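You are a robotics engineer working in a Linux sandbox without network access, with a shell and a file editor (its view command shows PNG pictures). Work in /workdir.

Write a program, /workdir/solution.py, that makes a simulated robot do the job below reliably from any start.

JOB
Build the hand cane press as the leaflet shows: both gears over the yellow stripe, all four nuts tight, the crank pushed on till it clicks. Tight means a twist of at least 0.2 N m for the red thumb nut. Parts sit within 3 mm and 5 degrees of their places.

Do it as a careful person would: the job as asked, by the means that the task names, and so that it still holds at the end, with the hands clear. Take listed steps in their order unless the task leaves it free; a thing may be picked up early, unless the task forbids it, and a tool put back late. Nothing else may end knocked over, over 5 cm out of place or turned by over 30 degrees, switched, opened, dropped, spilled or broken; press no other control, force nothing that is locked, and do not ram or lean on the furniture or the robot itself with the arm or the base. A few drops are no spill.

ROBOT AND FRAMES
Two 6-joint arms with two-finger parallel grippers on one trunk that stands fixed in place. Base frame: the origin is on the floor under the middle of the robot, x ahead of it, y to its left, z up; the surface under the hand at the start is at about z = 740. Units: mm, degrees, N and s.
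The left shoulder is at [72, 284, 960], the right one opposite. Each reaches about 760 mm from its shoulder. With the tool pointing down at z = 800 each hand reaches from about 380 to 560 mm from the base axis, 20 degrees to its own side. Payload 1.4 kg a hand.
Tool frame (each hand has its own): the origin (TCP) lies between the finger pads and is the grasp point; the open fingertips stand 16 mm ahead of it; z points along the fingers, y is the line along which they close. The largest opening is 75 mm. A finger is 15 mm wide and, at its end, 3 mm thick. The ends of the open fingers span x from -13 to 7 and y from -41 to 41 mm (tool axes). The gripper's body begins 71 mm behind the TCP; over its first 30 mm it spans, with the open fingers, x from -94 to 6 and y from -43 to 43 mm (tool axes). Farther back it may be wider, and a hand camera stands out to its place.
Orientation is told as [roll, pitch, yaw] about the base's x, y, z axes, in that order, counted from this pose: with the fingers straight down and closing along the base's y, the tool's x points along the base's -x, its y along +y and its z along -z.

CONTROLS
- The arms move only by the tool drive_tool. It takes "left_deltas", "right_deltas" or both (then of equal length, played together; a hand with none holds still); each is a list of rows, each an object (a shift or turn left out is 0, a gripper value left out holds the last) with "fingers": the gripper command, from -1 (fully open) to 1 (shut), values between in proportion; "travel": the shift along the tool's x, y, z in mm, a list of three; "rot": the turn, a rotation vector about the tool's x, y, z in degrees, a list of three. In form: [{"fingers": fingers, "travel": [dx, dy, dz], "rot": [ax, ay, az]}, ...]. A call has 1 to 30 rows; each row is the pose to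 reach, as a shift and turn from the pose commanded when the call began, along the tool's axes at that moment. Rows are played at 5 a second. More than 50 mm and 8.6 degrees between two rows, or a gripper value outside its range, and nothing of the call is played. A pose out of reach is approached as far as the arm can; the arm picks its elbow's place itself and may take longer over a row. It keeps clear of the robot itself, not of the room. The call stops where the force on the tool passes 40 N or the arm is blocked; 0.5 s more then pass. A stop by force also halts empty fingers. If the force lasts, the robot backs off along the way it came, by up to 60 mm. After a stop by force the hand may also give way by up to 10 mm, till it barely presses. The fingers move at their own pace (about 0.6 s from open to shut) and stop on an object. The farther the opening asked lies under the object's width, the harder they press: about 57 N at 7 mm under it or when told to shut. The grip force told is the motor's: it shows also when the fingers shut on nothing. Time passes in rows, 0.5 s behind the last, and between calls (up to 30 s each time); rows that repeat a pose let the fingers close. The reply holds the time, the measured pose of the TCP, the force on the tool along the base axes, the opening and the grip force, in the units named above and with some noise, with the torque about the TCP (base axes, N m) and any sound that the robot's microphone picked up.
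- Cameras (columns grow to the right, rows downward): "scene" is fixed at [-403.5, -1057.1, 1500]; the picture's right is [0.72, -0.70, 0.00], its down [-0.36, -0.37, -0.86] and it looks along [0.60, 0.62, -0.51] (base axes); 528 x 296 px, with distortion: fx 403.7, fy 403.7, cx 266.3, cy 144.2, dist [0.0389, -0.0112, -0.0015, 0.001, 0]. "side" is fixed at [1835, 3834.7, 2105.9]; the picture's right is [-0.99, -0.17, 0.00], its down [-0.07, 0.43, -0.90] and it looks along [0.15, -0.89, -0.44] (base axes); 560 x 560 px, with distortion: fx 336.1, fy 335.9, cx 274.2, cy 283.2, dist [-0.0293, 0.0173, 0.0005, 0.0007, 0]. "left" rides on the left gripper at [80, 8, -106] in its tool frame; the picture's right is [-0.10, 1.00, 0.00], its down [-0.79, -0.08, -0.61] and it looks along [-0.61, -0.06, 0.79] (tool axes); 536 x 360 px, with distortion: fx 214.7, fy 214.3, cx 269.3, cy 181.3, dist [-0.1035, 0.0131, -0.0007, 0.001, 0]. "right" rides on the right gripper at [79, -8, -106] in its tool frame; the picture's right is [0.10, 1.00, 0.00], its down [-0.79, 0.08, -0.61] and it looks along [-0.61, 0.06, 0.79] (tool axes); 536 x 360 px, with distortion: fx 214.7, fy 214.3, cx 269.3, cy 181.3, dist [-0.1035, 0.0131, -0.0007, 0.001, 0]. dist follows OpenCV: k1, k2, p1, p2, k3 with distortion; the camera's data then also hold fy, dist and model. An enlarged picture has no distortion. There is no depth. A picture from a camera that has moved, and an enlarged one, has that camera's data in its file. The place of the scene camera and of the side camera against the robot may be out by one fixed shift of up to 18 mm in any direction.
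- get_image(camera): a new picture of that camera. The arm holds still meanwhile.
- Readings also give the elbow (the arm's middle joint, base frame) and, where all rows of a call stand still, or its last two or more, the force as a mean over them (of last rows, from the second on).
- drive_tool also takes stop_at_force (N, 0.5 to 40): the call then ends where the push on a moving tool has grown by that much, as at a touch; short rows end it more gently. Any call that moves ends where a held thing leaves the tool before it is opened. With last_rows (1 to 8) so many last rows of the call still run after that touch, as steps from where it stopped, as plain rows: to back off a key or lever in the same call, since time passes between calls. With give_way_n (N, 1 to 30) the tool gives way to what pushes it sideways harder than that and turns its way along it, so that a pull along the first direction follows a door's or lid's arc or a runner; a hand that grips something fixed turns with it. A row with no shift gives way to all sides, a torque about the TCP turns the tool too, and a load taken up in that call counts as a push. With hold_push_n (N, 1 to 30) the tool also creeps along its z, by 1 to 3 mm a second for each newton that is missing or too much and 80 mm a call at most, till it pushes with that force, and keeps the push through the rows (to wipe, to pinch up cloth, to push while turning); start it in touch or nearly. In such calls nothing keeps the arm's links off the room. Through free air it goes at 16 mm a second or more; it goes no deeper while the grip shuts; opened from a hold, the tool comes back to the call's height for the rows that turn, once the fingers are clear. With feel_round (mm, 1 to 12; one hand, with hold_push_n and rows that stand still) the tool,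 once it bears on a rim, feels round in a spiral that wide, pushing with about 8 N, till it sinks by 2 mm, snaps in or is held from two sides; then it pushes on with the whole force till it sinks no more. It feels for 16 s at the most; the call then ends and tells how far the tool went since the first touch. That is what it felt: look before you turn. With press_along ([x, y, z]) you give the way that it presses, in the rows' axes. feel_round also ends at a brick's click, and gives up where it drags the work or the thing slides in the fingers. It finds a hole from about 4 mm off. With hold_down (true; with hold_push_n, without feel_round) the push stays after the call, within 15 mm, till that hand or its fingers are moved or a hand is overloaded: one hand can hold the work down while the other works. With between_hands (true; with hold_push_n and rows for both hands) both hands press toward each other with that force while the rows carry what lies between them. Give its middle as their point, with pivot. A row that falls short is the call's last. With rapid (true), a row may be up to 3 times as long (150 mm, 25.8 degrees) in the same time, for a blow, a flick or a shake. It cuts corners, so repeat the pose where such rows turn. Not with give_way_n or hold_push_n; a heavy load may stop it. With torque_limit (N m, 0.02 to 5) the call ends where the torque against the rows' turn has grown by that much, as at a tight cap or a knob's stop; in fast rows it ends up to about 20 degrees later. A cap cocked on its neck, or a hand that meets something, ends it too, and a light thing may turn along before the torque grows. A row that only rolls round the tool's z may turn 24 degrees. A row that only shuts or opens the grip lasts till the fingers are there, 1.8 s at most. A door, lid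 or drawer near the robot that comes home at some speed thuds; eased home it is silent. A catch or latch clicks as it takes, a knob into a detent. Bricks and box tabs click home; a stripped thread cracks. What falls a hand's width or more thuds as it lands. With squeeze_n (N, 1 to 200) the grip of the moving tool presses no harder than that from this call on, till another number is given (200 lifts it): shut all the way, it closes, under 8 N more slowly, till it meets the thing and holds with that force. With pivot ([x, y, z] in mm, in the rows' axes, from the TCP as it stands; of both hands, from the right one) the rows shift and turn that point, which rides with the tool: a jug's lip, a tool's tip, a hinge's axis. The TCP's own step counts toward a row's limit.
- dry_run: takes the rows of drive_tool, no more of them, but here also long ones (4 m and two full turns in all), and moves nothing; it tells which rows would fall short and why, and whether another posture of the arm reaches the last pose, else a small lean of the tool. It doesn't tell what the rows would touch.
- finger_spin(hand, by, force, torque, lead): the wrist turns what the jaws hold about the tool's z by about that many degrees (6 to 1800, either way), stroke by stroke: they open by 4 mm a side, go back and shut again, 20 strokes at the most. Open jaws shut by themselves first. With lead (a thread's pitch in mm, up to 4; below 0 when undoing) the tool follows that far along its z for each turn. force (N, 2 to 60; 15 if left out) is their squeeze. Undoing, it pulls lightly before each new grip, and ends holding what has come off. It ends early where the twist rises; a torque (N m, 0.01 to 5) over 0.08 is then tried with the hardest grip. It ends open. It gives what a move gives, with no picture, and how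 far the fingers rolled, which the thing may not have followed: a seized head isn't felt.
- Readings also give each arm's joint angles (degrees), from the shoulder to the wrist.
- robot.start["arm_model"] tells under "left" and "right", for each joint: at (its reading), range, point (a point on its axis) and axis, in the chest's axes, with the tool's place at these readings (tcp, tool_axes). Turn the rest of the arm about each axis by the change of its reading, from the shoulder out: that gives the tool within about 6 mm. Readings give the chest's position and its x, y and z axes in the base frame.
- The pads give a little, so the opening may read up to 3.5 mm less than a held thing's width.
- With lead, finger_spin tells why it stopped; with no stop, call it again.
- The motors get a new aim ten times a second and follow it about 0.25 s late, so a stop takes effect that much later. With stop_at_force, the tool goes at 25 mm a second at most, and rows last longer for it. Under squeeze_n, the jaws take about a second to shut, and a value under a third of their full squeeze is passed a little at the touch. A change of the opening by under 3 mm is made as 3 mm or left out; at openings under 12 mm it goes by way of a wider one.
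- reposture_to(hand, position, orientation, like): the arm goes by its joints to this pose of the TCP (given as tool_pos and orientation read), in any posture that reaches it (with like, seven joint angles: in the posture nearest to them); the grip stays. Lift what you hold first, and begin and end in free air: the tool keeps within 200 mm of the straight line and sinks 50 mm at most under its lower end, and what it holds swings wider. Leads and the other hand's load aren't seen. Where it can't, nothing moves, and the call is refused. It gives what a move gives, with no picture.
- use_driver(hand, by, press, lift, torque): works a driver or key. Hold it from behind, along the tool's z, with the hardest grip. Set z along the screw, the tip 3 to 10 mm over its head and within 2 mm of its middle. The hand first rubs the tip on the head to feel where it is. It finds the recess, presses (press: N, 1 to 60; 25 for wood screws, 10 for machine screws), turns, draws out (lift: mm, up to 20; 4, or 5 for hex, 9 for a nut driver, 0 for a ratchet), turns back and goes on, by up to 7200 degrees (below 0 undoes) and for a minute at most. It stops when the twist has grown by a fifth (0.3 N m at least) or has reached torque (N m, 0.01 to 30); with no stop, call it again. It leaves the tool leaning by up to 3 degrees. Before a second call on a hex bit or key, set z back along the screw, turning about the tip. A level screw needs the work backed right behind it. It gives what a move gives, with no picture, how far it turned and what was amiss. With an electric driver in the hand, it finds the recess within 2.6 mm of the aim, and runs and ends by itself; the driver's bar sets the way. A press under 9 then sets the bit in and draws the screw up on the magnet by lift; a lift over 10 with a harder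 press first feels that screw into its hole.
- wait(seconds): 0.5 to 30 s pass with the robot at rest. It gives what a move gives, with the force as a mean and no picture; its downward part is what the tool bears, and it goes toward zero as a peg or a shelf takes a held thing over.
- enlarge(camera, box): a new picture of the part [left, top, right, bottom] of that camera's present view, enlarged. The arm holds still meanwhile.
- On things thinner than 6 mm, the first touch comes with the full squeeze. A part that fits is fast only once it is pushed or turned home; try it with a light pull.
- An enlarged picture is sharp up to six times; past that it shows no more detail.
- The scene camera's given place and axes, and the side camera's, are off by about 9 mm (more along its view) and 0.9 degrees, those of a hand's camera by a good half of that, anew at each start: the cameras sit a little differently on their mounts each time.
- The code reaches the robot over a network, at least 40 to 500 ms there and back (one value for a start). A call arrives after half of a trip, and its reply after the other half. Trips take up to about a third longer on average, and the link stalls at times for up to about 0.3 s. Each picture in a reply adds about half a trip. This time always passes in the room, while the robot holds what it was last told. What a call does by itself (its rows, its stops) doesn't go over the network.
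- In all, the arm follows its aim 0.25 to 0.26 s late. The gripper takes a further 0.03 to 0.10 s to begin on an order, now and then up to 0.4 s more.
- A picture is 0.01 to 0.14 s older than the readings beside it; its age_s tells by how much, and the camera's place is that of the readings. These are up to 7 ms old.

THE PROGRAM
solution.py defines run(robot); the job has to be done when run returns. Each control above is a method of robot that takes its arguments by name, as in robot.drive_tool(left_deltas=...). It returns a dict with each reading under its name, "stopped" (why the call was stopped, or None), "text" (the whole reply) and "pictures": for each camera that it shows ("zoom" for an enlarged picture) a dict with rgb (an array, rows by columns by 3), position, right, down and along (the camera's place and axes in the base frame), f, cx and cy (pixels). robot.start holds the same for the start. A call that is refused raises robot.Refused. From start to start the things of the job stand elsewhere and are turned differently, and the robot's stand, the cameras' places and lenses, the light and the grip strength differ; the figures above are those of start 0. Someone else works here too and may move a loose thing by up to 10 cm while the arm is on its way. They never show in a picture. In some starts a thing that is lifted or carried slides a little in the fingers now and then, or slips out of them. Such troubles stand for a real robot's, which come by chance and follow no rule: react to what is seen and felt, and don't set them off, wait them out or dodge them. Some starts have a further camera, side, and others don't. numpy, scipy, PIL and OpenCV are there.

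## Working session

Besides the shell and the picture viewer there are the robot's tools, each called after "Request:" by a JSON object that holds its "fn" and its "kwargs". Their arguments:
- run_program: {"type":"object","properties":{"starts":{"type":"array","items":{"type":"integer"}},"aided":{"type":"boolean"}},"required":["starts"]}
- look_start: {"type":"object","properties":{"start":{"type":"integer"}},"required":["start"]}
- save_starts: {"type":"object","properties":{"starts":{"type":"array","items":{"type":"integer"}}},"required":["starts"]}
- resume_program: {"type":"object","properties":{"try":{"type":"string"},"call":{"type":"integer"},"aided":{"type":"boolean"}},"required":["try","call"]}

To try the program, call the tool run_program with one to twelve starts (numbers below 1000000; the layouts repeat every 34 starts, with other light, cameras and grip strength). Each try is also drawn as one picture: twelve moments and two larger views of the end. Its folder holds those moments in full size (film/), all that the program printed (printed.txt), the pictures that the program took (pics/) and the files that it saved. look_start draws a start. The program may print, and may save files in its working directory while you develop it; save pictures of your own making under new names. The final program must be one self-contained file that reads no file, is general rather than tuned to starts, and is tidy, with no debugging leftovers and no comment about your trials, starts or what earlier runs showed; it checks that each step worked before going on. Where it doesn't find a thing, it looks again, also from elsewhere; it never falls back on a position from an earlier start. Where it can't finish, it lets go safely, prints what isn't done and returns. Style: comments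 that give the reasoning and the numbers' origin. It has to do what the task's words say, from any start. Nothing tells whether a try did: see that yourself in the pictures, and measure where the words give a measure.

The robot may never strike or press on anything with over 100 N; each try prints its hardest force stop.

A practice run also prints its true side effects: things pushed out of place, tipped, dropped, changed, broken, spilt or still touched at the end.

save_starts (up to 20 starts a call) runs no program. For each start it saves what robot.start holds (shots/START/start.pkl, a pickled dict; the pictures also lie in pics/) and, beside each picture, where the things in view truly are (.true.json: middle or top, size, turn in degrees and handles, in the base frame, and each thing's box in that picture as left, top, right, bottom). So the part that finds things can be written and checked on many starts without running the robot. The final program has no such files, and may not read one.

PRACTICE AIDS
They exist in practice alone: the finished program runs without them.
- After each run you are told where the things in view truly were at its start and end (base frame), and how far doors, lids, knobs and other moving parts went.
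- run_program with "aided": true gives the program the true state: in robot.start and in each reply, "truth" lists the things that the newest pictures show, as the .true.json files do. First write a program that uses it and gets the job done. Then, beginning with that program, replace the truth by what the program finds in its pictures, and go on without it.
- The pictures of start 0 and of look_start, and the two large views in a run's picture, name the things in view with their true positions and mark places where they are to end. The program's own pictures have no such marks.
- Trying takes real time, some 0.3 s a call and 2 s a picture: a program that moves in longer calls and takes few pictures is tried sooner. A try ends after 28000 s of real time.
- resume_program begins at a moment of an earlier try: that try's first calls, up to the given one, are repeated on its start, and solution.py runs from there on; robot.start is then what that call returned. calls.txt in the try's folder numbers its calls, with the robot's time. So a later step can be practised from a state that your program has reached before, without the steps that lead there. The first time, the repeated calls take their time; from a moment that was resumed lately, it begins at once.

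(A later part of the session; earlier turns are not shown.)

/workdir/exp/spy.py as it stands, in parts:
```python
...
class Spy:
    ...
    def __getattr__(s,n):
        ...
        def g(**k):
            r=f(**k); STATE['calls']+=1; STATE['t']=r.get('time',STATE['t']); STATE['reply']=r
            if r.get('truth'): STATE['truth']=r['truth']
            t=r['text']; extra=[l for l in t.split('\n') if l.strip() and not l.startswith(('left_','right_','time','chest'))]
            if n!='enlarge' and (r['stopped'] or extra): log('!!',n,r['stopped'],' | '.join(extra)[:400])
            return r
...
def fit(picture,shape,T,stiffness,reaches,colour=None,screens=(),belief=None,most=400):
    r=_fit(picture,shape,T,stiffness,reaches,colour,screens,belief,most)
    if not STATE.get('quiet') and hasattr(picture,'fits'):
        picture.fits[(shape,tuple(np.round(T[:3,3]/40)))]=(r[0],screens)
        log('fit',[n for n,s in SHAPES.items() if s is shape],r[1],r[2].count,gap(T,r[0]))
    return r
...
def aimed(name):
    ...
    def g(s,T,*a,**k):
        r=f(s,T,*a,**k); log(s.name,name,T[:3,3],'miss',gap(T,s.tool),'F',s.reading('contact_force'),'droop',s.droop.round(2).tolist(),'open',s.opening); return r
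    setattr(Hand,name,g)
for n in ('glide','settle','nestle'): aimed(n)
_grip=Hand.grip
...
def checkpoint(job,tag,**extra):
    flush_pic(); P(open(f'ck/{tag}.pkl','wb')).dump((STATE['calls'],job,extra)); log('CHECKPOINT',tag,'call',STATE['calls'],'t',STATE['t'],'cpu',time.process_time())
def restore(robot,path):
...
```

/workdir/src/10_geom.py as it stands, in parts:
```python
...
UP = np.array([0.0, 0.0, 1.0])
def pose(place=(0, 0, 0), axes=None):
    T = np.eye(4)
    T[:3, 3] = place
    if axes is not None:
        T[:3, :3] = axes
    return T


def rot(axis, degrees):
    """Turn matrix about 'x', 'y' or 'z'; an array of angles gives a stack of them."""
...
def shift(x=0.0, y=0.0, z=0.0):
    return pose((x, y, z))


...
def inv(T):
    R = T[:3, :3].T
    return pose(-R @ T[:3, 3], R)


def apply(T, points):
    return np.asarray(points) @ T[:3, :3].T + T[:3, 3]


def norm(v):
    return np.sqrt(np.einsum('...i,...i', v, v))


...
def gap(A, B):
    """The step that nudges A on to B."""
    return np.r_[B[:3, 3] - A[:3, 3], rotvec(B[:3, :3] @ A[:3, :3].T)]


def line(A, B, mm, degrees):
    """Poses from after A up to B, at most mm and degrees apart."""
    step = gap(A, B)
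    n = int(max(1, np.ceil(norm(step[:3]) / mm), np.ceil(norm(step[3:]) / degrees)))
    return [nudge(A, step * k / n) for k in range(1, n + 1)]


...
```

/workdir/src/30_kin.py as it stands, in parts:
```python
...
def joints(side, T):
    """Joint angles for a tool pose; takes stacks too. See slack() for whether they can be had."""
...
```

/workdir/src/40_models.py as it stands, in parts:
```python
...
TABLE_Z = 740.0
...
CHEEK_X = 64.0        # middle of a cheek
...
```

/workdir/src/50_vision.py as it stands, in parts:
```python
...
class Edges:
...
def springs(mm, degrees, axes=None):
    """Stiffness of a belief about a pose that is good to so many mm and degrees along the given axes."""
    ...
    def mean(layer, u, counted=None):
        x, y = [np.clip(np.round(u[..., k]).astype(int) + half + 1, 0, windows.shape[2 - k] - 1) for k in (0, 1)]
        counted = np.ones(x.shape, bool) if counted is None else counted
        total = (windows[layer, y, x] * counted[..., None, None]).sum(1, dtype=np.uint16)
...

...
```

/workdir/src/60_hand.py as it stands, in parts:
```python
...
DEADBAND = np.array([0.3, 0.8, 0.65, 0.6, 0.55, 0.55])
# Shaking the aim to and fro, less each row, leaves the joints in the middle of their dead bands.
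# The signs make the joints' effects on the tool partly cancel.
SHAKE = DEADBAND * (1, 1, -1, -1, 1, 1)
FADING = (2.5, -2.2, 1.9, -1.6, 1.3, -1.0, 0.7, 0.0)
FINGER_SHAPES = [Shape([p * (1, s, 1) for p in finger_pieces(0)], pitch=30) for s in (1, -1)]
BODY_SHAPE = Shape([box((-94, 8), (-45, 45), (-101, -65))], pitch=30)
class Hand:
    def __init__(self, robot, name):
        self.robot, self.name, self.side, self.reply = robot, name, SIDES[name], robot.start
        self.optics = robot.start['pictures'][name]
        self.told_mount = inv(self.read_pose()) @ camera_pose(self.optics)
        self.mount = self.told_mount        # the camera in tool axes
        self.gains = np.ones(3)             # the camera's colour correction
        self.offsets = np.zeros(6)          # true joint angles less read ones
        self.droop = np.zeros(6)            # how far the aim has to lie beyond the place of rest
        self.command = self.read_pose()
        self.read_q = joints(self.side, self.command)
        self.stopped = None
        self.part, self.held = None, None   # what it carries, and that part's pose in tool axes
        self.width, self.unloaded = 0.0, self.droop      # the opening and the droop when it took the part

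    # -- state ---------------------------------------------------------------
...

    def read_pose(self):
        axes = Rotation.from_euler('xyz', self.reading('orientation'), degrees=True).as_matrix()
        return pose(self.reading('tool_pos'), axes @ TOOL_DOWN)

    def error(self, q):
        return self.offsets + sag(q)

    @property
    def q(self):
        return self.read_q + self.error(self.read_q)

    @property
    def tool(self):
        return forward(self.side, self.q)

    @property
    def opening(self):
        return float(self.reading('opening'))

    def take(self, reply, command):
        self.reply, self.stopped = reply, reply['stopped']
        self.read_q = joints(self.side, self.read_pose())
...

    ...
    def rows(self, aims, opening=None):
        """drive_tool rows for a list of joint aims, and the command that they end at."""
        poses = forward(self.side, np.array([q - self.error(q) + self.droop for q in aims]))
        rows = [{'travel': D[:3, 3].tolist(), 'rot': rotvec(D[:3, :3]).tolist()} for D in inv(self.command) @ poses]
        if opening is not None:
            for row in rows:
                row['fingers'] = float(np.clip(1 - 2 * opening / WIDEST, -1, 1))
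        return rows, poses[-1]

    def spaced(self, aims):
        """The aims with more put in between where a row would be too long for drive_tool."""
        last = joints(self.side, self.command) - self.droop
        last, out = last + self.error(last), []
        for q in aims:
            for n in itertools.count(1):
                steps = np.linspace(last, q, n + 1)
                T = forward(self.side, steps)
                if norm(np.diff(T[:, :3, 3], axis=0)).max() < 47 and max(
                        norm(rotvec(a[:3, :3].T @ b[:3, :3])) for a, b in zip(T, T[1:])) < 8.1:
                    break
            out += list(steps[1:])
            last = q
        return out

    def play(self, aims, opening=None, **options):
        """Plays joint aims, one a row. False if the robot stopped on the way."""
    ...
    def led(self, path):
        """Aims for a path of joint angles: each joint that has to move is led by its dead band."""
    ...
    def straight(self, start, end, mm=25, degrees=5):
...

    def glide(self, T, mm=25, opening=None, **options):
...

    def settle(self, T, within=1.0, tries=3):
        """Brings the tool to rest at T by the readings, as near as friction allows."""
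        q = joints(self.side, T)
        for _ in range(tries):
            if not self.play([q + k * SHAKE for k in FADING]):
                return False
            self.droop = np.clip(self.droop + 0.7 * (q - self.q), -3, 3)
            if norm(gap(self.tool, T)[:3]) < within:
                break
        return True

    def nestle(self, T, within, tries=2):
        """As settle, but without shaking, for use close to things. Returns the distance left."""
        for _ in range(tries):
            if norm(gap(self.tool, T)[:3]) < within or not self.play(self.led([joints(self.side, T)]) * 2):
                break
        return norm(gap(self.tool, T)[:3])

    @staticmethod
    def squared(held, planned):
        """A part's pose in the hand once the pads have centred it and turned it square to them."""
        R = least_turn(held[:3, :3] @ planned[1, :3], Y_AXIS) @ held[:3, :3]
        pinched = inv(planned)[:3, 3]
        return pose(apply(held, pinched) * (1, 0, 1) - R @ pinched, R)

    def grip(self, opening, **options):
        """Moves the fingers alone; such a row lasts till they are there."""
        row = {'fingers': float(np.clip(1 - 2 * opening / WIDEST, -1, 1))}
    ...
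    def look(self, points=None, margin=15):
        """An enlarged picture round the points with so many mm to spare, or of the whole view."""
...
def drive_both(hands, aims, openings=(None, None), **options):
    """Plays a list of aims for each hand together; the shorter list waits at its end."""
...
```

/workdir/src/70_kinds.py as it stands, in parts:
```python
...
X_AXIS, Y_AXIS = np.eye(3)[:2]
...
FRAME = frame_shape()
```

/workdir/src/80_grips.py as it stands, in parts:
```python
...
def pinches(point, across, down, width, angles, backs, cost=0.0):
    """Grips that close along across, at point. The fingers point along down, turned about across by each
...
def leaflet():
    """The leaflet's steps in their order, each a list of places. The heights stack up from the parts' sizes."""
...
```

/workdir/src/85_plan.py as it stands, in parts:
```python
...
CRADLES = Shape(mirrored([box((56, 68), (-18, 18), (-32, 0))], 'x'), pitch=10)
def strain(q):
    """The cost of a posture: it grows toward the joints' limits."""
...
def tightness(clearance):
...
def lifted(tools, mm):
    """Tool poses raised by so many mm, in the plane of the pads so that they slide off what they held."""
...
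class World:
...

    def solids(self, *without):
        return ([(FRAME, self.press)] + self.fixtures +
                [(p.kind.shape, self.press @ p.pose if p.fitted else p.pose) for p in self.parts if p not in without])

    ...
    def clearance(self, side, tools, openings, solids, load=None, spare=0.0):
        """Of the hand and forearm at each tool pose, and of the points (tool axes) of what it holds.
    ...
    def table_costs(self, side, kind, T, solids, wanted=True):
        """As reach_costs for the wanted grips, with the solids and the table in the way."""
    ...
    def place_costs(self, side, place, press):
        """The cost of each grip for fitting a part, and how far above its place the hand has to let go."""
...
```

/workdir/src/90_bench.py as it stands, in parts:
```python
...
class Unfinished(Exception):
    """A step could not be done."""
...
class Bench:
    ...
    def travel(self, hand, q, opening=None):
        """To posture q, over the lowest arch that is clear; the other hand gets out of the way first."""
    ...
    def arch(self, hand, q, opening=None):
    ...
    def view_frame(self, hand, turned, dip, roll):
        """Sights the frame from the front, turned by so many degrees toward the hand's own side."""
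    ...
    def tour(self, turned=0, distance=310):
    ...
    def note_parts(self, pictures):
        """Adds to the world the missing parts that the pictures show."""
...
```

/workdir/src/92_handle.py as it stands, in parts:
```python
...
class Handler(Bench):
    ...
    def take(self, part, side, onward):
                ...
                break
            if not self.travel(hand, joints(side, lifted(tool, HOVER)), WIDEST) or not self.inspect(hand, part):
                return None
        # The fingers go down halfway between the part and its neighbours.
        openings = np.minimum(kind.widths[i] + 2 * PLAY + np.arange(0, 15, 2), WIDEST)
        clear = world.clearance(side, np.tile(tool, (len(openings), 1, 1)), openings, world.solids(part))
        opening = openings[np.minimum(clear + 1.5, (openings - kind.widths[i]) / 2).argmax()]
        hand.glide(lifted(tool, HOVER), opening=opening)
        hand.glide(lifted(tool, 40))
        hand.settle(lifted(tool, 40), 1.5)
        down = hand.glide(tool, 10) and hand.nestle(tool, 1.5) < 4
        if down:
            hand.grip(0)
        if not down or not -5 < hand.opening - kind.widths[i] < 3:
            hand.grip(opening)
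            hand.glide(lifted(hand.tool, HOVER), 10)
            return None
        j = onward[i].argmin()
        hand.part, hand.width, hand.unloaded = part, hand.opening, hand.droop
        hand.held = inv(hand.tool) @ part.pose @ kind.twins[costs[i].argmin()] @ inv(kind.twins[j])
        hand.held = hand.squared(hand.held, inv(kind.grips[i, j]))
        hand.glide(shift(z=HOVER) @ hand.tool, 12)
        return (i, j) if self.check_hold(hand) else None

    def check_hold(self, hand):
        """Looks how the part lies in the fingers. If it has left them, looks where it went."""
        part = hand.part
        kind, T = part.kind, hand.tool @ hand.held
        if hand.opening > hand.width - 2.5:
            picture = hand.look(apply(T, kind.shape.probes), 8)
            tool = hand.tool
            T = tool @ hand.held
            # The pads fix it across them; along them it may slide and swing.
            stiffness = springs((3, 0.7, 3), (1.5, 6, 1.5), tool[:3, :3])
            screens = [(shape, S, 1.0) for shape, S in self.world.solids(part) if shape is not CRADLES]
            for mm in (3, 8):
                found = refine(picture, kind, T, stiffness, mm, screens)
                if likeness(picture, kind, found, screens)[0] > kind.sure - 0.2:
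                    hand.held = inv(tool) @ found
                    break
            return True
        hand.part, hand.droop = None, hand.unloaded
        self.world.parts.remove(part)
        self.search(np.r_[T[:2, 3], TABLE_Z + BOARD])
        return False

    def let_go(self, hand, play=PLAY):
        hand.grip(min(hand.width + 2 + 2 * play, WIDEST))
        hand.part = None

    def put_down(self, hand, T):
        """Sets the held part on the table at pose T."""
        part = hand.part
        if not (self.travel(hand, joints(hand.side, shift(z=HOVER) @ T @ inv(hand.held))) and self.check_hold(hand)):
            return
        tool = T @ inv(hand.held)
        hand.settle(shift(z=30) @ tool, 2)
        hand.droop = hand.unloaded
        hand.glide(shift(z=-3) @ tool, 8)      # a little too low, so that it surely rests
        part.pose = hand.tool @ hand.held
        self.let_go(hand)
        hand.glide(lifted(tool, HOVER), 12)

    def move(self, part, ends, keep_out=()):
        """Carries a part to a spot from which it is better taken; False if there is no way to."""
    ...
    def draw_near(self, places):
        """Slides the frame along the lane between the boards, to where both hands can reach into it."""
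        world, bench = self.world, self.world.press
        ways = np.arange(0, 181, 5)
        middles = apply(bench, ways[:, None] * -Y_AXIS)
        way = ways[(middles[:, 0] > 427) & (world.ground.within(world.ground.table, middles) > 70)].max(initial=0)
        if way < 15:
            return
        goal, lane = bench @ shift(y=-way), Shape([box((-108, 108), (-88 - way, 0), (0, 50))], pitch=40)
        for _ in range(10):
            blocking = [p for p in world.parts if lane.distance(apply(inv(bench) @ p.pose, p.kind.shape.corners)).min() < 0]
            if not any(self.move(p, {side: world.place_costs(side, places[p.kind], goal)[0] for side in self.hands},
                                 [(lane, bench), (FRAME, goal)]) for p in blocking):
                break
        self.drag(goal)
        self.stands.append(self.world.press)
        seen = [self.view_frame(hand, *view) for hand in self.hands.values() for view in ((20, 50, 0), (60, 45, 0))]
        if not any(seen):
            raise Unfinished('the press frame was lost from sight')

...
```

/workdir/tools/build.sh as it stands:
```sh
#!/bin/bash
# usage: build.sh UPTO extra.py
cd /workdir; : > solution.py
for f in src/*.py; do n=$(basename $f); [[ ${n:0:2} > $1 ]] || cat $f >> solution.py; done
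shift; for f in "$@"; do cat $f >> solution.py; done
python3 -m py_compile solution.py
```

```bash
cd /workdir; sed -n '/CHECKPOINT survey/,$p' runs/015_start2/log.txt | cut -c1-230; echo; sed -n '/CHECKPOINT survey/,$p' runs/015_start5/log.txt | cut -c1-230
```

```text
  74 CHECKPOINT survey call 74 t 121.80 cpu 24.52
  74 prepare
  74   draw_near .
  74     drag T[430.9  86.6 740. ]
  75       !! drive_tool None left joints allow a turn about the tool's z of: [130.0, -100.0]
  75       left arch [-22.4  26.5 113.4  -2.7 -15.5 -16.1] miss [-2.1 -0.5  0.9  0.1  0.1  0.2] dq [-0.23, -0.35, 0.21, 0.35, -0.29, -0.27]
  76       fit ['frame'] 0.74 606 [ 0.1  0.3 -0.1 -0.1 -0.9 -0.1]
  77       !! drive_tool None left joints allow a turn about the tool's z of: [130.0, -110.0]
  77       left glide [550.4 150.7 800.9] miss [-1.2  0.4  0.4  0.1 -0.1 -0.4] F [-3.7  0.8  2.7] droop [0.0, 0.0, 0.0, 0.0, 0.0, 0.0] open 35.90
  78       !! drive_tool None right joints allow a turn about the tool's z of: [80.0, -30.0]
  78       right arch [41.7 45.  80.7 17.7 28.2 32.4] miss [-0.5  0.9 -0.3 -0.1 -0.   0. ] dq [0.14, 0.09, -0.08, 0.03, 0.12, 0.05]
  79       fit ['frame'] 0.59 522 [-0.8 -0.  -0.5 -0.1 -1.   0.1]
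  80       !! drive_tool None right joints allow a turn about the tool's z of: [90.0, -10.0]
  80       right glide [548.9  22.1 800.5] miss [ 1.4 -1.1  0.4 -0.  -0.2  0.3] F [-7.  -4.5  0.9] droop [0.0, 0.0, 0.0, 0.0, 0.0, 0.0] open 35.90
  81       !! drive_tool None left joints allow a turn about the tool's z of: [10.0, -110.0]
  81       left grip 0 -> 16.00 57.9 moved [ 2.3  0.8  1.1  0.1 -0.1  0.4]
  82       !! drive_tool None right joints allow a turn about the tool's z of: [90.0, -10.0]
  82       right grip 0 -> 16.00 58.0 moved [ 1.  -0.2 -0.1 -0.2 -0.1 -0.3]
  83       !! drive_tool None left joints allow a turn about the tool's z of: [10.0, -110.0] | right joints allow a turn about the tool's z of: [80.0, -10.0]
  83       both [550.5 150.3 803. ] lag[10.3 -1.6  0.6 -0.2 -1.3  0.1] F[11.4 -4.1 -2.3] [549.5  23.1 801.6] lag[ 9.5  2.3  0.8  0.2 -1.5 -0.1] F[10.7  8.3 -1.1]
  84       !! drive_tool None left joints allow a turn about the tool's z of: [10.0, -110.0] | right joints allow a turn about the tool's z of: [80.0, -10.0]
  84       both [545.2 149.5 803.4] lag[22.3 -3.4  1.2 -0.5 -4.4 -0. ] F[ 17.9  -5.6 -10. ] [544.3  24.  801.7] lag[21.2  4.5  1.   0.5 -3.9  0.2] F[14.9  8.9 -5.3]
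  85       !! drive_tool None left joints allow a turn about the tool's z of: [10.0, -110.0] | right joints allow a turn about the tool's z of: [80.0, -10.0]
  85       both [525.7 149.7 802.9] lag[23.8 -4.7  1.  -1.1 -5.   0.4] F[17.1 -6.7 -5.5] [528.6  24.2 802.1] lag[26.1  6.5  1.6  0.5 -4.8  1.4] F[16.2 11.3 -6.6]
  86       !! drive_tool None left joints allow a turn about the tool's z of: [10.0, -100.0] | right joints allow a turn about the tool's z of: [80.0, -20.0]
  86       both [507.5 150.6 802.9] lag[21.7 -5.2  1.2 -1.3 -4.5  0.6] F[14.9 -6.1 -6.6] [510.7  24.7 801.6] lag[26.1  8.9  1.5  0.7 -4.7  1.8] F[17.4 11.5 -9.6]
  87       !! drive_tool None left joints allow a turn about the tool's z of: [20.0, -100.0] | right joints allow a turn about the tool's z of: [80.0, -20.0]
  87       both [495.3 151.4 802.6] lag[21.3 -5.4  1.1 -1.3 -3.9  0.7] F[14.5 -6.6 -5.7] [497.1  24.6 801.1] lag[26.4 11.   1.3  1.1 -4.9  1.9] F[16.7 11.3 -8.9]
  88       !! drive_tool None left joints allow a turn about the tool's z of: [20.0, -100.0] | right joints allow a turn about the tool's z of: [80.0, -20.0]
  88       both [482.7 150.9 802.9] lag[19.9 -6.3  1.4 -1.3 -3.8  0.7] F[14.8 -7.1 -3.5] [484.7  24.2 801.2] lag[26.5 12.7  1.5  1.1 -4.7  1.9] F[17.3 12.1 -9.3]
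  89       !! drive_tool None left joints allow a turn about the tool's z of: [20.0, -100.0] | right joints allow a turn about the tool's z of: [80.0, -30.0]
  89       both [471.1 151.  803.1] lag[18.8 -7.   1.8 -1.5 -3.5  0.5] F[14.  -6.6 -5.9] [471.9  23.9 801.1] lag[25.5 14.2  1.4  1.4 -4.8  2. ] F[16.4 10.8 -3.7]
  90       !! drive_tool None left joints allow a turn about the tool's z of: [20.0, -100.0] | right joints allow a turn about the tool's z of: [80.0, -30.0]
  90       both [461.2 150.9 803.3] lag[19.2 -7.9  2.3 -1.5 -3.4  0.5] F[13.1 -7.7 -6. ] [461.4  22.9 800.8] lag[25.9 14.8  1.2  1.6 -4.9  2. ] F[12.2  8.6 -1.5]
  91       !! drive_tool None left joints allow a turn about the tool's z of: [20.0, -100.0] | right joints allow a turn about the tool's z of: [80.0, -30.0]
  91       both [448.5 150.5 803.5] lag[17.5 -9.1  2.7 -1.7 -3.3  0.3] F[12.2 -7.3 -3.8] [448.5  22.8 801.7] lag[24.3 15.7  2.1  1.8 -4.2  2.3] F[18.3 14.8 -6.6]
  92       !! drive_tool None left joints allow a turn about the tool's z of: [20.0, -100.0] | right joints allow a turn about the tool's z of: [80.0, -30.0]
  92       both [438.5 150.8 803.6] lag[17.7 -9.9  3.2 -1.9 -3.3  0.1] F[14.7 -9.3 -6.3] [437.9  22.6 801.7] lag[24.1 16.4  2.4  1.8 -4.2  2. ] F[14.2 13.  -1.9]
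  93       !! drive_tool None left joints allow a turn about the tool's z of: [20.0, -100.0] | right joints allow a turn about the tool's z of: [70.0, -40.0]
  93       both [428.  150.6 803.4] lag[ 18.2 -11.    3.4  -2.1  -3.2  -0. ] F[13.9 -8.2 -7.2] [427.6  22.6 801.8] lag[24.5 17.2  2.6  1.7 -4.2  2.1] F[14.3 12.6 -2.7]
  94       !! drive_tool None left joints allow a turn about the tool's z of: [20.0, -100.0] | right joints allow a turn about the tool's z of: [70.0, -40.0]
  94       both [417.  150.4 803.5] lag[ 18.5 -12.3   3.8  -2.3  -3.3  -0.3] F[13.6 -7.6 -7.1] [416.1  22.2 801.8] lag[24.4 17.5  2.9  1.9 -4.2  2.2] F[14.5 12.  -3.9]
  95       !! drive_tool None left joints allow a turn about the tool's z of: [20.0, -100.0] | right joints allow a turn about the tool's z of: [70.0, -40.0]
  95       both [404.5 150.3 804.1] lag[ 17.6 -13.7   4.7  -2.4  -3.2  -0.4] F[ 17.6 -10.4  -9.8] [403.5  22.3 802. ] lag[22.9 18.1  3.4  1.8 -4.   2.2] F[13.9 13.4 -3.2]
  96       !! drive_tool None left joints allow a turn about the tool's z of: [20.0, -100.0] | right joints allow a turn about the tool's z of: [70.0, -40.0]
  96       both [394.1 150.7 804. ] lag[ 18.  -14.6   5.2  -2.4  -3.2  -0.6] F[ 14.5 -10.6  -7.4] [392.2  22.4 802.1] lag[22.  18.7  3.8  2.1 -3.8  2.2] F[13.9 13.3 -2.7]
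  97       !! drive_tool None left joints allow a turn about the tool's z of: [20.0, -100.0] | right joints allow a turn about the tool's z of: [70.0, -40.0]
  97       both [385.7 150.9 803.8] lag[ 20.9 -15.5   5.5  -2.4  -3.3  -0.8] F[14.5 -9.9 -7. ] [382.9  22.6 802.1] lag[22.9 19.4  4.2  2.1 -3.9  2. ] F[14.1 14.3 -1. ]
  98       !! drive_tool None left joints allow a turn about the tool's z of: [20.0, -100.0] | right joints allow a turn about the tool's z of: [70.0, -40.0]
  98       both [372.6 150.9 804.2] lag[ 20.9 -16.5   6.3  -2.5  -3.3  -0.9] F[ 14.8 -11.4  -8. ] [369.6  22.8 802.3] lag[21.2 20.3  4.8  2.2 -3.9  2.2] F[12.2 13.8 -1.3]
  99       !! drive_tool None left joints allow a turn about the tool's z of: [10.0, -100.0] | right joints allow a turn about the tool's z of: [70.0, -10.0]
  99       both [372.7 150.8 803.8] lag[ 0.1 -0.1 -0.4  0.1 -0.1 -0. ] F[ 1.2 -2.7 -0.2] [370.7  22.5 802. ] lag[ 1.1 -0.3 -0.3 -0.4 -0.2  0.3] F[ 2.1  0.5 -0.8]
 100       !! drive_tool None left joints allow a turn about the tool's z of: [0.0, -100.0] | right joints allow a turn about the tool's z of: [70.0, -10.0]
 100       both [372.6 150.5 803.9] lag[-0.1 -0.3  0.1  0.   0.  -0.1] F[ 1.3 -2.7 -0.2] [371.   22.1 801.9] lag[ 0.3 -0.4 -0.1 -0.1  0.  -0.1] F[ 0.3  1.  -0.5]
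 101       !! drive_tool None left joints allow a turn about the tool's z of: [10.0, -100.0] | right joints allow a turn about the tool's z of: [70.0, -10.0]
 101       both [372.6 150.2 803.9] lag[-0.  -0.3  0.   0.  -0.  -0. ] F[ 0.9 -0.6 -0.3] [371.   22.1 801.9] lag[ 0.   0.  -0.   0.   0.   0.1] F[ 0.2 -0.7  1. ]
 102       !! drive_tool None left joints allow a turn about the tool's z of: [0.0, -90.0] | right joints allow a turn about the tool's z of: [70.0, 0.0]
 102       both [335.4 152.6 866.4] lag[-1.6  2.5 -6.7  0.1  0.7 -0.6] F[ 1.5  0.3 -5.1] [331.2  20.8 863. ] lag[-2.1 -2.3 -9.4 -1.2  0.9  0.2] F[ 0.3 -2.1 -3. ]
 102     drag -> None
 102     view_frame left 20 50 0
 103       !! drive_tool None right joints allow a turn about the tool's z of: [120.0, -120.0]
 103       right arch [-20.  -8.  92.  78.   0.   0.] miss [-3.8  0.5  2.8  0.1 -0.4 -0.1] dq [-0.32, -0.86, 0.07, 0.47, -0.24, -0.16]
 104       !! drive_tool None left joints allow a turn about the tool's z of: [130.0, -110.0]
 104       left arch [-35.8   4.1  93.9  64.6  -4.8 -15.1] miss [-3.4  1.  -1.4  0.3  0.6 -0.3] dq [-0.16, -0.17, 0.42, 0.38, 0.13, 0.11]
 105       fit ['frame'] 0.74 697 [ 6.  -3.5  0.2 -0.1  0.   1.9]
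 105     view_frame -> True
 105     view_frame left 60 45 0
 106       !! drive_tool None left joints allow a turn about the tool's z of: [70.0, -170.0]
 106       left arch [-16.    2.7  98.1  62.2  15.7  41.6] miss [-0.5  0.1  2.2 -0.2 -0.2 -0.2] dq [0.08, -0.29, -0.15, 0.23, 0.21, 0.2]
 107       fit ['frame'] 0.70 717 [-3.5  0.4 -4.3 -0.6  0.3 -0.1]
 107     view_frame -> True
 107     view_frame right 20 50 0
 108       !! drive_tool None left joints allow a turn about the tool's z of: [120.0, -130.0]
 108       left arch [20. -8. 92. 78.  0.  0.] miss [-0.5 -0.2  1.3  0.2 -0.1  0.4] dq [-0.14, -0.13, -0.18, 0.18, -0.33, -0.41]
 109       !! drive_tool None right joints allow a turn about the tool's z of: [80.0, -160.0]
 109       right arch [53.9 33.5 51.7 79.8  9.9 32.6] miss [-2.1 -2.5 -0.7 -0.5  0.2 -0.1] dq [0.08, -0.41, 0.77, 0.16, 0.15, 0.1]
 110       fit ['frame'] 0.72 653 [-0.6 -1.7 -2.2  0.1 -0.1  0.2]
 110     view_frame -> True
 110     view_frame right 60 45 0
 111       !! drive_tool None right joints allow a turn about the tool's z of: [140.0, -100.0]
 111       right arch [ 39.6  18.3  77.7  62.3  -7.8 -18.9] miss [ 1.7 -1.   0.1 -0.1 -0.2 -0. ] dq [-0.18, 0.12, -0.18, 0.03, 0.16, -0.22]
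 112       fit ['frame'] 0.63 658 [-0.5 -0.6 -3.5  0.6  0.1 -0.1]
 112     view_frame -> True
 112   draw_near -> None
 112 prepare -> None
 112 CHECKPOINT near call 112 t 171.70 cpu 25.95

  52 CHECKPOINT survey call 52 t 81.80 cpu 31.05
  52 prepare
  52   draw_near .
  52     move black block@[470.8 -72.  758.4] . ((.,T[606.4  45.3 740. ]),(.,T[431.4  45.8 740. ]))
  52       take black block@[470.8 -72.  758.4] -1 .
  53         !! drive_tool None right joints allow a turn about the tool's z of: [160.0, -80.0]
  53         right arch [ 28.8  45.8  74.1  47.7  -7.8 -30.9] miss [ 0.4 -0.6 -0.8  0.1 -0.1  0.1] dq [-0.09, -0.03, 0.26, -0.32, -0.06, -0.23]
  53         inspect right black block@[470.8 -72.  758.4]
  54           fit ['white block'] 0.75 327 [ 1.6  0.6 -2.   0.4  0.5  0.4]
  54           likeness white block 0.79 1.00
  54           fit ['white block'] 0.71 314 [ 2.9  0.6 -3.3  0.2  0.1 -0.1]
  54           likeness white block 0.73 0.97
  55           fit ['black block'] 0.79 227 [ 0.   1.7 -1.6 -0.7  0.8  0.3]
  55           likeness black block 0.79 1.00
  55         inspect -> True
  56         !! drive_tool None right joints allow a turn about the tool's z of: [150.0, -80.0]
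  56         right glide [469.8 -73.6 828.5] miss [-0.9 -2.5 -1.  -0.3  0.4 -0.2] F [-5.6 -2.3 -0.5] droop [0.0, 0.0, 0.0, 0.0, 0.0, 0.0] open 45.00
  57         !! drive_tool None right joints allow a turn about the tool's z of: [150.0, -80.0]
  57         right glide [469.7 -73.5 808.5] miss [ 0.1  0.1 -0.1 -0.1  0.1 -0.1] F [2.7 0.1 2.8] droop [0.0, 0.0, 0.0, 0.0, 0.0, 0.0] open 45.00
  58         !! drive_tool None right joints allow a turn about the tool's z of: [150.0, -80.0]
  59         !! drive_tool None right joints allow a turn about the tool's z of: [150.0, -80.0]
  60         !! drive_tool None right joints allow a turn about the tool's z of: [150.0, -80.0]
  60         right settle [469.7 -73.5 808.5] miss [ 0.3 -1.   0.2  0.1 -0.  -0.2] F [ 0.2 -0.1 -1.1] droop [0.05, -0.01, -0.46, 0.15, 0.05, -0.04] open 45.00
  61         !! drive_tool None right joints allow a turn about the tool's z of: [150.0, -80.0]
  61         right glide [469.3 -73.3 768.5] miss [ 0.5  0.3  0.3  0.2 -0.3 -0. ] F [-3.5 -1.7  2. ] droop [0.05, -0.01, -0.46, 0.15, 0.05, -0.04] open 45.00
  61         right nestle [469.3 -73.3 768.5] miss [ 0.5  0.3  0.3  0.2 -0.3 -0. ] F [-3.5 -1.7  2. ] droop [0.05, -0.01, -0.46, 0.15, 0.05, -0.04] open 45.00
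  62         !! drive_tool None right joints allow a turn about the tool's z of: [150.0, -80.0]
  62         right grip 0 -> 24.30 56.5 moved [-0.5 -0.2 -0.9 -0.   0.1  0. ]
  63         !! drive_tool None right joints allow a turn about the tool's z of: [150.0, -80.0]
  63         right glide [469.3 -73.2 827.9] miss [ 0.5 -0.6 -0.4 -0.2  0.3 -0.1] F [-1.3 -0.8 -3.7] droop [0.05, -0.01, -0.46, 0.15, 0.05, -0.04] open 24.30
  63         check_hold right
  64           fit ['black block'] 0.64 174 [ 0.2  0.8 -0.   0.3 -0.4 -0.2]
  64           likeness black block 0.64 0.69
  64         check_hold -> True
  64       take -> (89,0)
  64       put_down right T[ 575.1 -374.6  752.8]
  65         !! drive_tool None right joints allow a turn about the tool's z of: [170.0, -70.0]
  65         right arch [-12.5  49.   72.2  38.3 -22.  -44.7] miss [-1.2 -0.8 -2.1 -0.4  0.3 -0.5] dq [0.05, 0.02, 0.36, -0.3, 0.6, 0.44]
  65         check_hold right
  66           fit ['black block'] 0.66 176 [-1.1 -1.   0.5  0.   0.3  0.1]
  66           likeness black block 0.63 0.70
  66         check_hold -> True
  67         !! drive_tool None right joints allow a turn about the tool's z of: [170.0, -70.0]
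  67         right settle [ 570.7 -377.9  791.9] miss [-0.  -0.2 -0.6 -0.1  0.3 -0.1] F [ 3.6 -1.6 -0.2] droop [0.03, -0.17, -0.19, -0.12, -0.07, -0.06] open 24.30
  68         !! drive_tool None right joints allow a turn about the tool's z of: [170.0, -70.0]
  68         right glide [ 570.7 -377.9  758.9] miss [ 0.2 -0.5  1.3  0.   0.2 -0. ] F [-1.3  0.9  2.4] droop [0.05, -0.01, -0.46, 0.15, 0.05, -0.04] open 24.30
  68         let_go right
  69           !! drive_tool None right joints allow a turn about the tool's z of: [170.0, -70.0]
  69           right grip 36.30 -> 36.30 0.0 moved [-1.2  0.6 -4.  -0.1 -0.2  0. ]
  69         let_go -> None
  70         !! drive_tool None right joints allow a turn about the tool's z of: [170.0, -70.0]
  70         right glide [ 570.7 -377.9  821.9] miss [ 2.2  0.6 -1.2 -0.   0.1  0.1] F [-0.4  0.1 -1.5] droop [0.05, -0.01, -0.46, 0.15, 0.05, -0.04] open 36.30
  70       put_down -> None
  70     move -> True
  70     drag T[431.4  45.8 740. ]
  71       !! drive_tool None left joints allow a turn about the tool's z of: [140.0, -100.0]
  71       left arch [-28.   29.  109.1   0.4 -19.3 -20.5] miss [-1.8  0.5 -0.5  0.   0.2  0.4] dq [-0.11, -0.14, 0.22, 0.24, -0.27, -0.4]
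  72       fit ['frame'] 0.77 591 [-3.1  0.8 -0.3  0.1  0.1  0.1]
  73       !! drive_tool None left joints allow a turn about the tool's z of: [140.0, -100.0]
  73       left glide [543.5 110.  802. ] miss [ 0.3  0.8 -0.7  0.1  0.  -0.3] F [-8.5  5.3  2.2] droop [0.0, 0.0, 0.0, 0.0, 0.0, 0.0] open 36.00
  74       !! drive_tool None right joints allow a turn about the tool's z of: [90.0, -20.0]
  74       right arch [38.3 38.6 92.2 11.1 26.1 29.3] miss [ 0.2  3.  -0.3  0.   0.3  0.5] dq [0.14, 0.4, -0.74, 0.43, -0.38, -0.19]
  75       fit ['frame'] 0.62 526 [-0.8  0.5 -2.  -0.1  0.   0.1]
  76       !! drive_tool None right hand out of reach, approached as far as the arm can: row 3 (row 3: the arm would meet the other arm; short by 6.0 mm and 0.0 degrees) | right joints allow a turn about the tool's z of: [90.0, 0.
  76       right glide [545.5 -18.1 800.1] miss [-18.9   3.   23.9   0.2   0.1   0.3] F [-6.6 -3.9  0.6] droop [0.05, -0.01, -0.46, 0.15, 0.05, -0.04] open 36.30
  77       !! drive_tool None left joints allow a turn about the tool's z of: [0.0, -100.0]
  77       left grip 0 -> 15.90 57.5 moved [ 0.9  0.6  0.2  0.  -0.1  0.4]
  78       !! drive_tool None right joints allow a turn about the tool's z of: [90.0, 0.0]
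  78       right grip 0 -> 15.90 57.1 moved [ 0.6 -3.2 -0.1 -0.8 -0.1 -0.3]
  79       !! drive_tool None left joints allow a turn about the tool's z of: [10.0, -100.0] | right joints allow a turn about the tool's z of: [90.0, -10.0]
  79       both [540.8 108.7 802.6] lag[ 7.8 -2.7  1.1 -0.2 -1.3 -0.3] F[ 8.3 -3.9 -0.9] [520.8 -16.5 826.4] lag[ 5.2  1.8  2.5  1.4 -2.6 -0.6] F[ 24.4  12.  -15. ]
  80       !! drive_tool None left joints allow a turn about the tool's z of: [10.0, -100.0] | right joints allow a turn about the tool's z of: [90.0, -10.0]
  80       both [533.7 107.9 802.7] lag[17.1 -5.2  1.5 -0.3 -3.5 -1. ] F[12.6 -4.6 -0.7] [506.8 -15.8 830.3] lag[ 6.   3.6  7.1  2.3 -3.2 -1.1] F[ 18.3   6.3 -10.5]
  81       !! drive_tool stopped in row 1 (right hand): the held thing left the tool; the commanded pose is now the measured one left joints allow a turn about the tool's z of: [10.0, -100.0] | right joints allow a turn about the 
  81       both [527.3 108.8 801.8] lag[29.8 -6.4  1.  -0.5 -5.6 -1.3] F[-2.4  0.7 -0.3] [472.6 -15.2 841.4] lag[-14.9   5.6  20.1   0.7  -0.8   0.4] F[-0.5  0.  -0.4]
  82       !! drive_tool None left joints allow a turn about the tool's z of: [10.0, -100.0] | right joints allow a turn about the tool's z of: [90.0, -10.0]
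  82       both [527.2 108.9 801.8] lag[-0.1  0.1  0.   0.1 -0.   0.1] F[ 0.3 -0.5 -0.2] [472.5 -15.2 841.5] lag[-0.1  0.   0.1 -0.1 -0.  -0.1] F[-0.6 -0.2 -1. ]
  83       !! drive_tool None left joints allow a turn about the tool's z of: [10.0, -100.0] | right joints allow a turn about the tool's z of: [90.0, -10.0]
  83       both [527.2 108.8 801.8] lag[ 0.  -0.1 -0.   0.   0.   0. ] F[ 1.8 -1.7 -0.2] [472.5 -15.2 841.6] lag[ 0.  -0.   0.1  0.1  0.   0.1] F[ 0.  -1.3 -0.5]
  84       !! drive_tool None left joints allow a turn about the tool's z of: [10.0, -100.0] | right joints allow a turn about the tool's z of: [90.0, -10.0]
  84       both [527.  109.3 801.5] lag[-0.2  0.5 -0.3  0.   0.1  0.1] F[ 0.6  0.  -0.3] [472.5 -15.  841.6] lag[-0.   0.2 -0.  -0.  -0.   0. ] F[-1.5 -1.5 -0.3]
  85       !! drive_tool None left joints allow a turn about the tool's z of: [20.0, -100.0] | right joints allow a turn about the tool's z of: [80.0, -10.0]
  85       both [486.4 110.5 862.6] lag[ 2.4 -0.7 -1.9 -0.2  0.3 -0.3] F[ 4.9 -1.7 -3.3] [436.9 -13.8 909.2] lag[-0.4 -1.  -6.8 -0.3  0.8  0.4] F[ 1.9  1.2 -2.9]
  85     drag -> None
  85     view_frame left 20 50 0
  86       !! drive_tool None right joints allow a turn about the tool's z of: [130.0, -120.0]
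  86       right arch [-20.  -8.  92.  78.   0.   0.] miss [-0.5  1.9  4.2 -0.3 -0.7  0.5] dq [0.41, -0.61, -0.4, 0.26, 0.06, -0.06]
  87       !! drive_tool None left joints allow a turn about the tool's z of: [100.0, -140.0]
  87       left arch [-25.2  27.3  67.6  62.7   5.7  13.7] miss [-0.8  0.1  0.8 -0.2  0.6 -0.1] dq [0.15, 0.37, -0.83, 0.92, 0.49, 0.04]
  88       fit ['frame'] 0.50 728 [-2.5 -0.3 -3.1 -2.1  0.1 12.8]
  88     view_frame -> True
  88     view_frame left 60 45 0
  89       !! drive_tool None left joints allow a turn about the tool's z of: [80.0, -150.0]
  89       left arch [-18.3  35.2  55.1  69.8  11.8  29.6] miss [ 0.2  1.2  0.7 -0.2  0.6  0.2] dq [0.28, 0.64, -1.27, 1.08, 0.35, -0.09]
  90       fit ['frame'] 0.72 694 [-0.7 -0.2 -1.3 -0.3  0.2 -0.2]
  90     view_frame -> True
  90     view_frame right 20 50 0
  91       !! drive_tool None left joints allow a turn about the tool's z of: [120.0, -120.0]
  91       left arch [20. -8. 92. 78.  0.  0.] miss [-1.2 -0.9  2.2 -0.1  0.6  0. ] dq [-0.19, 0.4, -0.94, 1.12, -0.19, -0.15]
  92       !! drive_tool None right joints allow a turn about the tool's z of: [70.0, -160.0]
  92       right arch [48.4 40.5 53.1 63.1 24.1 43.4] miss [-1.4  4.2  3.7  0.5 -0.6  0. ] dq [0.5, -0.07, -0.55, 0.01, 0.27, 0.46]
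  93       fit ['frame'] 0.70 617 [ 1.4  0.1  6.5  0.  -0.2  0.1]
  93     view_frame -> True
  93     view_frame right 60 45 0
  94       !! drive_tool None right joints allow a turn about the tool's z of: [190.0, -50.0]
  94       right arch [  9.2  45.4  53.8  63.7 -40.1 -64.5] miss [-2.  -1.6 -1.1 -0.2  0.3  0. ] dq [-0.11, -0.32, 0.69, 0.06, 0.11, -0.23]
  95       fit ['frame'] 0.64 557 [ 0.5 -0.2 -0.6  0.7  0.1  0. ]
  95     view_frame -> True
  95   draw_near -> None
  95 prepare -> None
  95 CHECKPOINT near call 95 t 180.70 cpu 33.69
```

```bash
cd /workdir; python3 - <<'E'
p='/workdir/src/92_handle.py'; s=open(p).read()
a=s.index("        self.drag(goal)\n")
s=s[:a]+'''        for splay in (12, 18, 15):
            if norm(gap(world.press, goal)[:3]) < 15:
                break
            self.drag(goal, splay)
            self.stands.append(world.press)
            seen = [self.view_frame(hand, *view) for hand in self.hands.values() for view in ((20, 50, 0), (60, 45, 0))]
            if not any(seen):
                raise Unfinished('the press frame was lost from sight')

    def drag(self, goal, splay):
        """Each hand pinches a pier, the low pillar at the front of a cheek, and they draw the frame to the goal.

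        The hands point inward by splay degrees, or they would be too close to each other.
        """
        world, start, hands = self.world, self.world.press, list(self.hands.values())
        grips, stands = [], np.array([start, *line(start, goal, 30, 5)])
        for hand in hands:
            across = rot('z', -hand.side * splay) @ X_AXIS
            options = np.array([T for T, _, _ in pinches((-hand.side * CHEEK_X, -60, 62), across, -UP, 15, range(20, 71, 5), [0])])
            tools = stands[:, None] @ options
            costs = strain(joints(hand.side, tools)).max(0) + tightness(world.clearance(hand.side, tools[0], 42, world.solids()))
            if costs.min() == np.inf:
                return
            grips.append(options[costs.argmin()])
        arrived = []
        for hand, grip in zip(hands, grips):
            self.arch(hand, joints(hand.side, start @ grip @ shift(z=-60)), 50)
            picture = hand.look(apply(start, FRAME.probes))
            seen = fit(picture, FRAME, start, springs(6, 1), (16, 10, 6, 4), 'green')[0]
            arrived.append(hand.glide(seen @ grip, 12, 42) and norm(gap(hand.tool, seen @ grip)[:3]) < 5)
        if all(arrived):
            for hand in hands:
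                hand.grip(0)
            self.pull(hands, goal)
        drive_both(hands, [[hand.q] * 3 for hand in hands], (44, 44))
        drive_both(hands, [hand.led(hand.straight(hand.tool, shift(z=30) @ hand.tool @ shift(z=-50), 15)) for hand in hands])

    def pull(self, hands, goal):
        aim = self.world.press
        grips = [inv(aim) @ hand.tool for hand in hands]
        pinched, leads = np.array([grip[:3, 3] for grip in grips]), np.zeros((2, 3))
        for _ in range(int(norm(gap(aim, goal)[:3]) / 12) + 10):
            # The arms give some 25 mm before the frame slides, so each aim leads by what its hand has lagged.
            # Across the lane they share one lead, so that they don't work against each other.
            lags = apply(inv(aim), [hand.tool[:3, 3] for hand in hands]) - pinched
            lags[:, 0], lags[:, 2] = lags[:, 0].mean(), 0
            if np.allclose(aim, goal) and norm(lags).max() < 4 or norm(leads).max() > 55:
                break
            leads, aim = leads - 0.6 * lags, line(aim, goal, 12, 2)[0]
            if not drive_both(hands, [[joints(hand.side, aim @ shift(*lead) @ grip)] for hand, grip, lead in zip(hands, grips, leads)]):
                break
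        # The arms must stop pulling before the fingers open, or they would spring away.
        drive_both(hands, [[hand.q] * 2 for hand in hands])
        tools = np.array([hand.tool[:3, 3] for hand in hands])
        across, before = tools[1] - tools[0], pinched[1] - pinched[0]
        R = rot('z', np.degrees(np.arctan2(across[1], across[0]) - np.arctan2(before[1], before[0])))
        self.world.press = pose(np.r_[(tools.mean(0) - R @ pinched.mean(0))[:2], TABLE_Z], R)


'''
s=s.replace('''        hand.glide(lifted(tool, 40))
        hand.settle(lifted(tool, 40), 1.5)
        down = hand.glide(tool, 10) and hand.nestle(tool, 1.5) < 4
''','''        down = hand.glide(tool, 10) and hand.nestle(tool, 1.5) < 4
''')
s=s.replace('''        hand.settle(shift(z=30) @ tool, 2)
        hand.droop = hand.unloaded
''','')
s=s.replace("hand.part, hand.width, hand.unloaded = part, hand.opening, hand.droop","hand.part, hand.width = part, hand.opening")
s=s.replace("        hand.part, hand.droop = None, hand.unloaded\n","        hand.part = None\n")
open(p,'w').write(s)

p='/workdir/src/60_hand.py'; s=open(p).read()
a=s.index("    def settle(self"); b=s.index("    @staticmethod\n    def squared")
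s=s[:a]+'''    def nestle(self, T, within, tries=2):
        """Brings the tool to T by the readings, as near as friction allows. Returns the distance left."""
        goal = joints(self.side, T)
        for _ in range(tries):
            if norm(gap(self.tool, T)[:3]) < within:
                break
            # A joint that is being led the right way follows any further step; else its dead band comes first.
            miss, lead = goal - self.q, self.aim - self.q
            lead = np.where(lead * np.sign(miss) > 0.7 * DEADBAND, lead, 0.8 * DEADBAND * np.sign(miss))
            if not self.play([np.where(np.abs(miss) > 0.05, goal + lead, self.aim)] * 2):
                break
        return norm(gap(self.tool, T)[:3])

'''+s[b:]
s=s.replace('''# Shaking the aim to and fro, less each row, leaves the joints in the middle of their dead bands.
# The signs make the joints' effects on the tool partly cancel.
SHAKE = DEADBAND * (1, 1, -1, -1, 1, 1)
FADING = (2.5, -2.2, 1.9, -1.6, 1.3, -1.0, 0.7, 0.0)
''','')
s=s.replace("        self.droop = np.zeros(6)            # how far the aim has to lie beyond the place of rest\n","")
s=s.replace("        self.width, self.unloaded = 0.0, self.droop      # the opening and the droop when it took the part\n","        self.width = 0.0                    # the opening when it took that part\n")
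s=s.replace("q - self.error(q) + self.droop for","q - self.error(q) for")
s=s.replace('''        last = joints(self.side, self.command) - self.droop
        last, out = last + self.error(last), []
''','''        last, out = self.aim, []
''')
s=s.replace('''    @property
    def tool(self):''','''    @property
    def aim(self):
        q = joints(self.side, self.command)
        return q + self.error(q)

    @property
    def tool(self):''')
open(p,'w').write(s)

p='/workdir/exp/spy.py'; s=open(p).read()
s=s.replace("'time','chest'))]","'time','chest')) and 'joints allow' not in l]")
s=s.replace("'droop',s.droop.round(2).tolist(),","'lead',(s.aim-s.q).round(2).tolist(),")
s=s.replace("for n in ('glide','settle','nestle')","for n in ('glide','nestle')")
open(p,'w').write(s)
E
cat > src/95_job.py <<'E'
# ----------------------------------------------------------------------------
# Building the press
# ----------------------------------------------------------------------------
class Builder(Handler):
    def __init__(self, robot):
        super().__init__(robot)
        self.steps = leaflet()

    def prepare(self):
        self.draw_near({place.kind: place for step in self.steps for place in step})

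    def fetch(self, place):
        """Gets a part into a hand, in a grip that suits the place. Returns the hand and where it must let go."""
        world, kind = self.world, place.kind
        ends, drops = [dict(zip(self.hands, a)) for a in zip(*[world.place_costs(side, place, world.press) for side in self.hands])]
        if min(cost.min() for cost in ends.values()) == np.inf:
            raise Unfinished(f'neither hand can reach the place of the {kind.name}')
        for _ in range(10):
            loose = [p for p in world.parts if p.kind is kind and not p.fitted]
            if not loose:
                if not self.note_parts(self.tour()) and not self.note_parts(self.tour(25, 260)):
                    break
                continue
            starts = {(p, side): world.table_costs(side, kind, p.pose, world.solids(p)).min(1) + kind.grip_costs
                      for p in loose for side in self.hands}
            direct = {key: (cost + ends[key[1]].min(1)).min() for key, cost in starts.items()}
            part, side = min(direct, key=direct.get)
            if direct[part, side] < np.inf:
                grip = self.take(part, side, ends[side])
                if grip:
                    return self.hands[side], drops[side][grip]
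            elif not any(self.move(p, ends) for p in sorted(loose, key=lambda p: min(starts[p, side].min() for side in ends))):
                break
        raise Unfinished(f'no {kind.name} could be taken up')

    def sight(self, hand, press):
        """Where the frame is seen from here, which is all that counts; and how the part lies in the hand."""
        world = self.world
        screens = [(p.kind.shape, press @ p.pose, 1.0) for p in world.parts if p.fitted]
        if hand.part:
            screens.append((hand.part.kind.shape, hand.tool @ hand.held, 1.5))
        picture = hand.look(apply(press, FRAME.corners), 5)
        T, score, _ = fit(picture, FRAME, press, springs(5, 0.8), (14, 9, 6, 4, 3), 'green', screens, most=700)
        return T if score > 0.4 else press

    def line_up(self, hand, place, offset, press):
        for _ in range(4):
            press = self.sight(hand, press)
            if not self.check_hold(hand, press):
                return None
            tool = press @ shift(*offset) @ place.pose @ inv(hand.held)
            step = gap(hand.tool, tool)
            if norm(step[:3]) > 3 or norm(step[3:]) > 2:
                hand.glide(tool, 10)
            hand.nestle(tool, 0.5, 4)
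            if norm(step[:3]) < 3 and norm(step[3:]) < 2:
                break
        return press

    def insert(self, hand, place, drop):
        press = self.world.press
        for k, offset in enumerate(place.way):
            tool = press @ shift(*offset) @ place.pose @ inv(hand.held)
            hand.glide(tool, 8) if k else self.travel(hand, joints(hand.side, tool))
            if k in place.stations:
                press = self.line_up(hand, place, offset, press)
                if press is None:
                    return False
        tool = press @ shift(z=drop) @ place.pose @ inv(hand.held)
        hand.glide(tool, 5)
        self.sight(hand, press)
        self.check_hold(hand, press)
        part = hand.part
        self.let_go(hand, 3)
        part.fitted, part.pose, place.part = True, place.pose, part
        hand.glide(lifted(tool, 20), 6)
        hand.glide(press @ shift(*place.way[0]) @ place.pose @ inv(hand.held), 15)
        self.sight(hand, press)
        return True

    def fit_part(self, place):
        hand, drop = self.fetch(place)
        return self.insert(hand, place, drop)


E
python3 - <<'E'
p='/workdir/src/92_handle.py'; s=open(p).read()
s=s.replace("def check_hold(self, hand):","def check_hold(self, hand, press=None):")
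s=s.replace("""            screens = [(shape, S, 1.0) for shape, S in self.world.solids(part) if shape is not CRADLES]
            for mm""","""            screens = [(shape, S, 1.0) for shape, S in self.world.solids(part, press=press) if shape is not CRADLES]
            for mm""")
open(p,'w').write(s)
p='/workdir/src/85_plan.py'; s=open(p).read()
s=s.replace('''    def solids(self, *without):
        return ([(FRAME, self.press)] + self.fixtures +
                [(p.kind.shape, self.press @ p.pose if p.fitted else p.pose) for p in self.parts if p not in without])''','''    def solids(self, *without, press=None):
        press = self.press if press is None else press
        return ([(FRAME, press)] + self.fixtures +
                [(p.kind.shape, press @ p.pose if p.fitted else p.pose) for p in self.parts if p not in without])''')
open(p,'w').write(s)
E
cat > exp/r2.py <<'E'
@guarded
def run(robot):
    job=restore(robot,'/workdir/runs/015_start2/ck/near.pkl')
    for n,step in enumerate(job.steps[:4]):
        for m,place in enumerate(step):
            job.fit_part(place); checkpoint(job,f's{n}{m}')
E
tools/build.sh 99 exp/spy.py exp/r2.py
```

```text
(no output)
```

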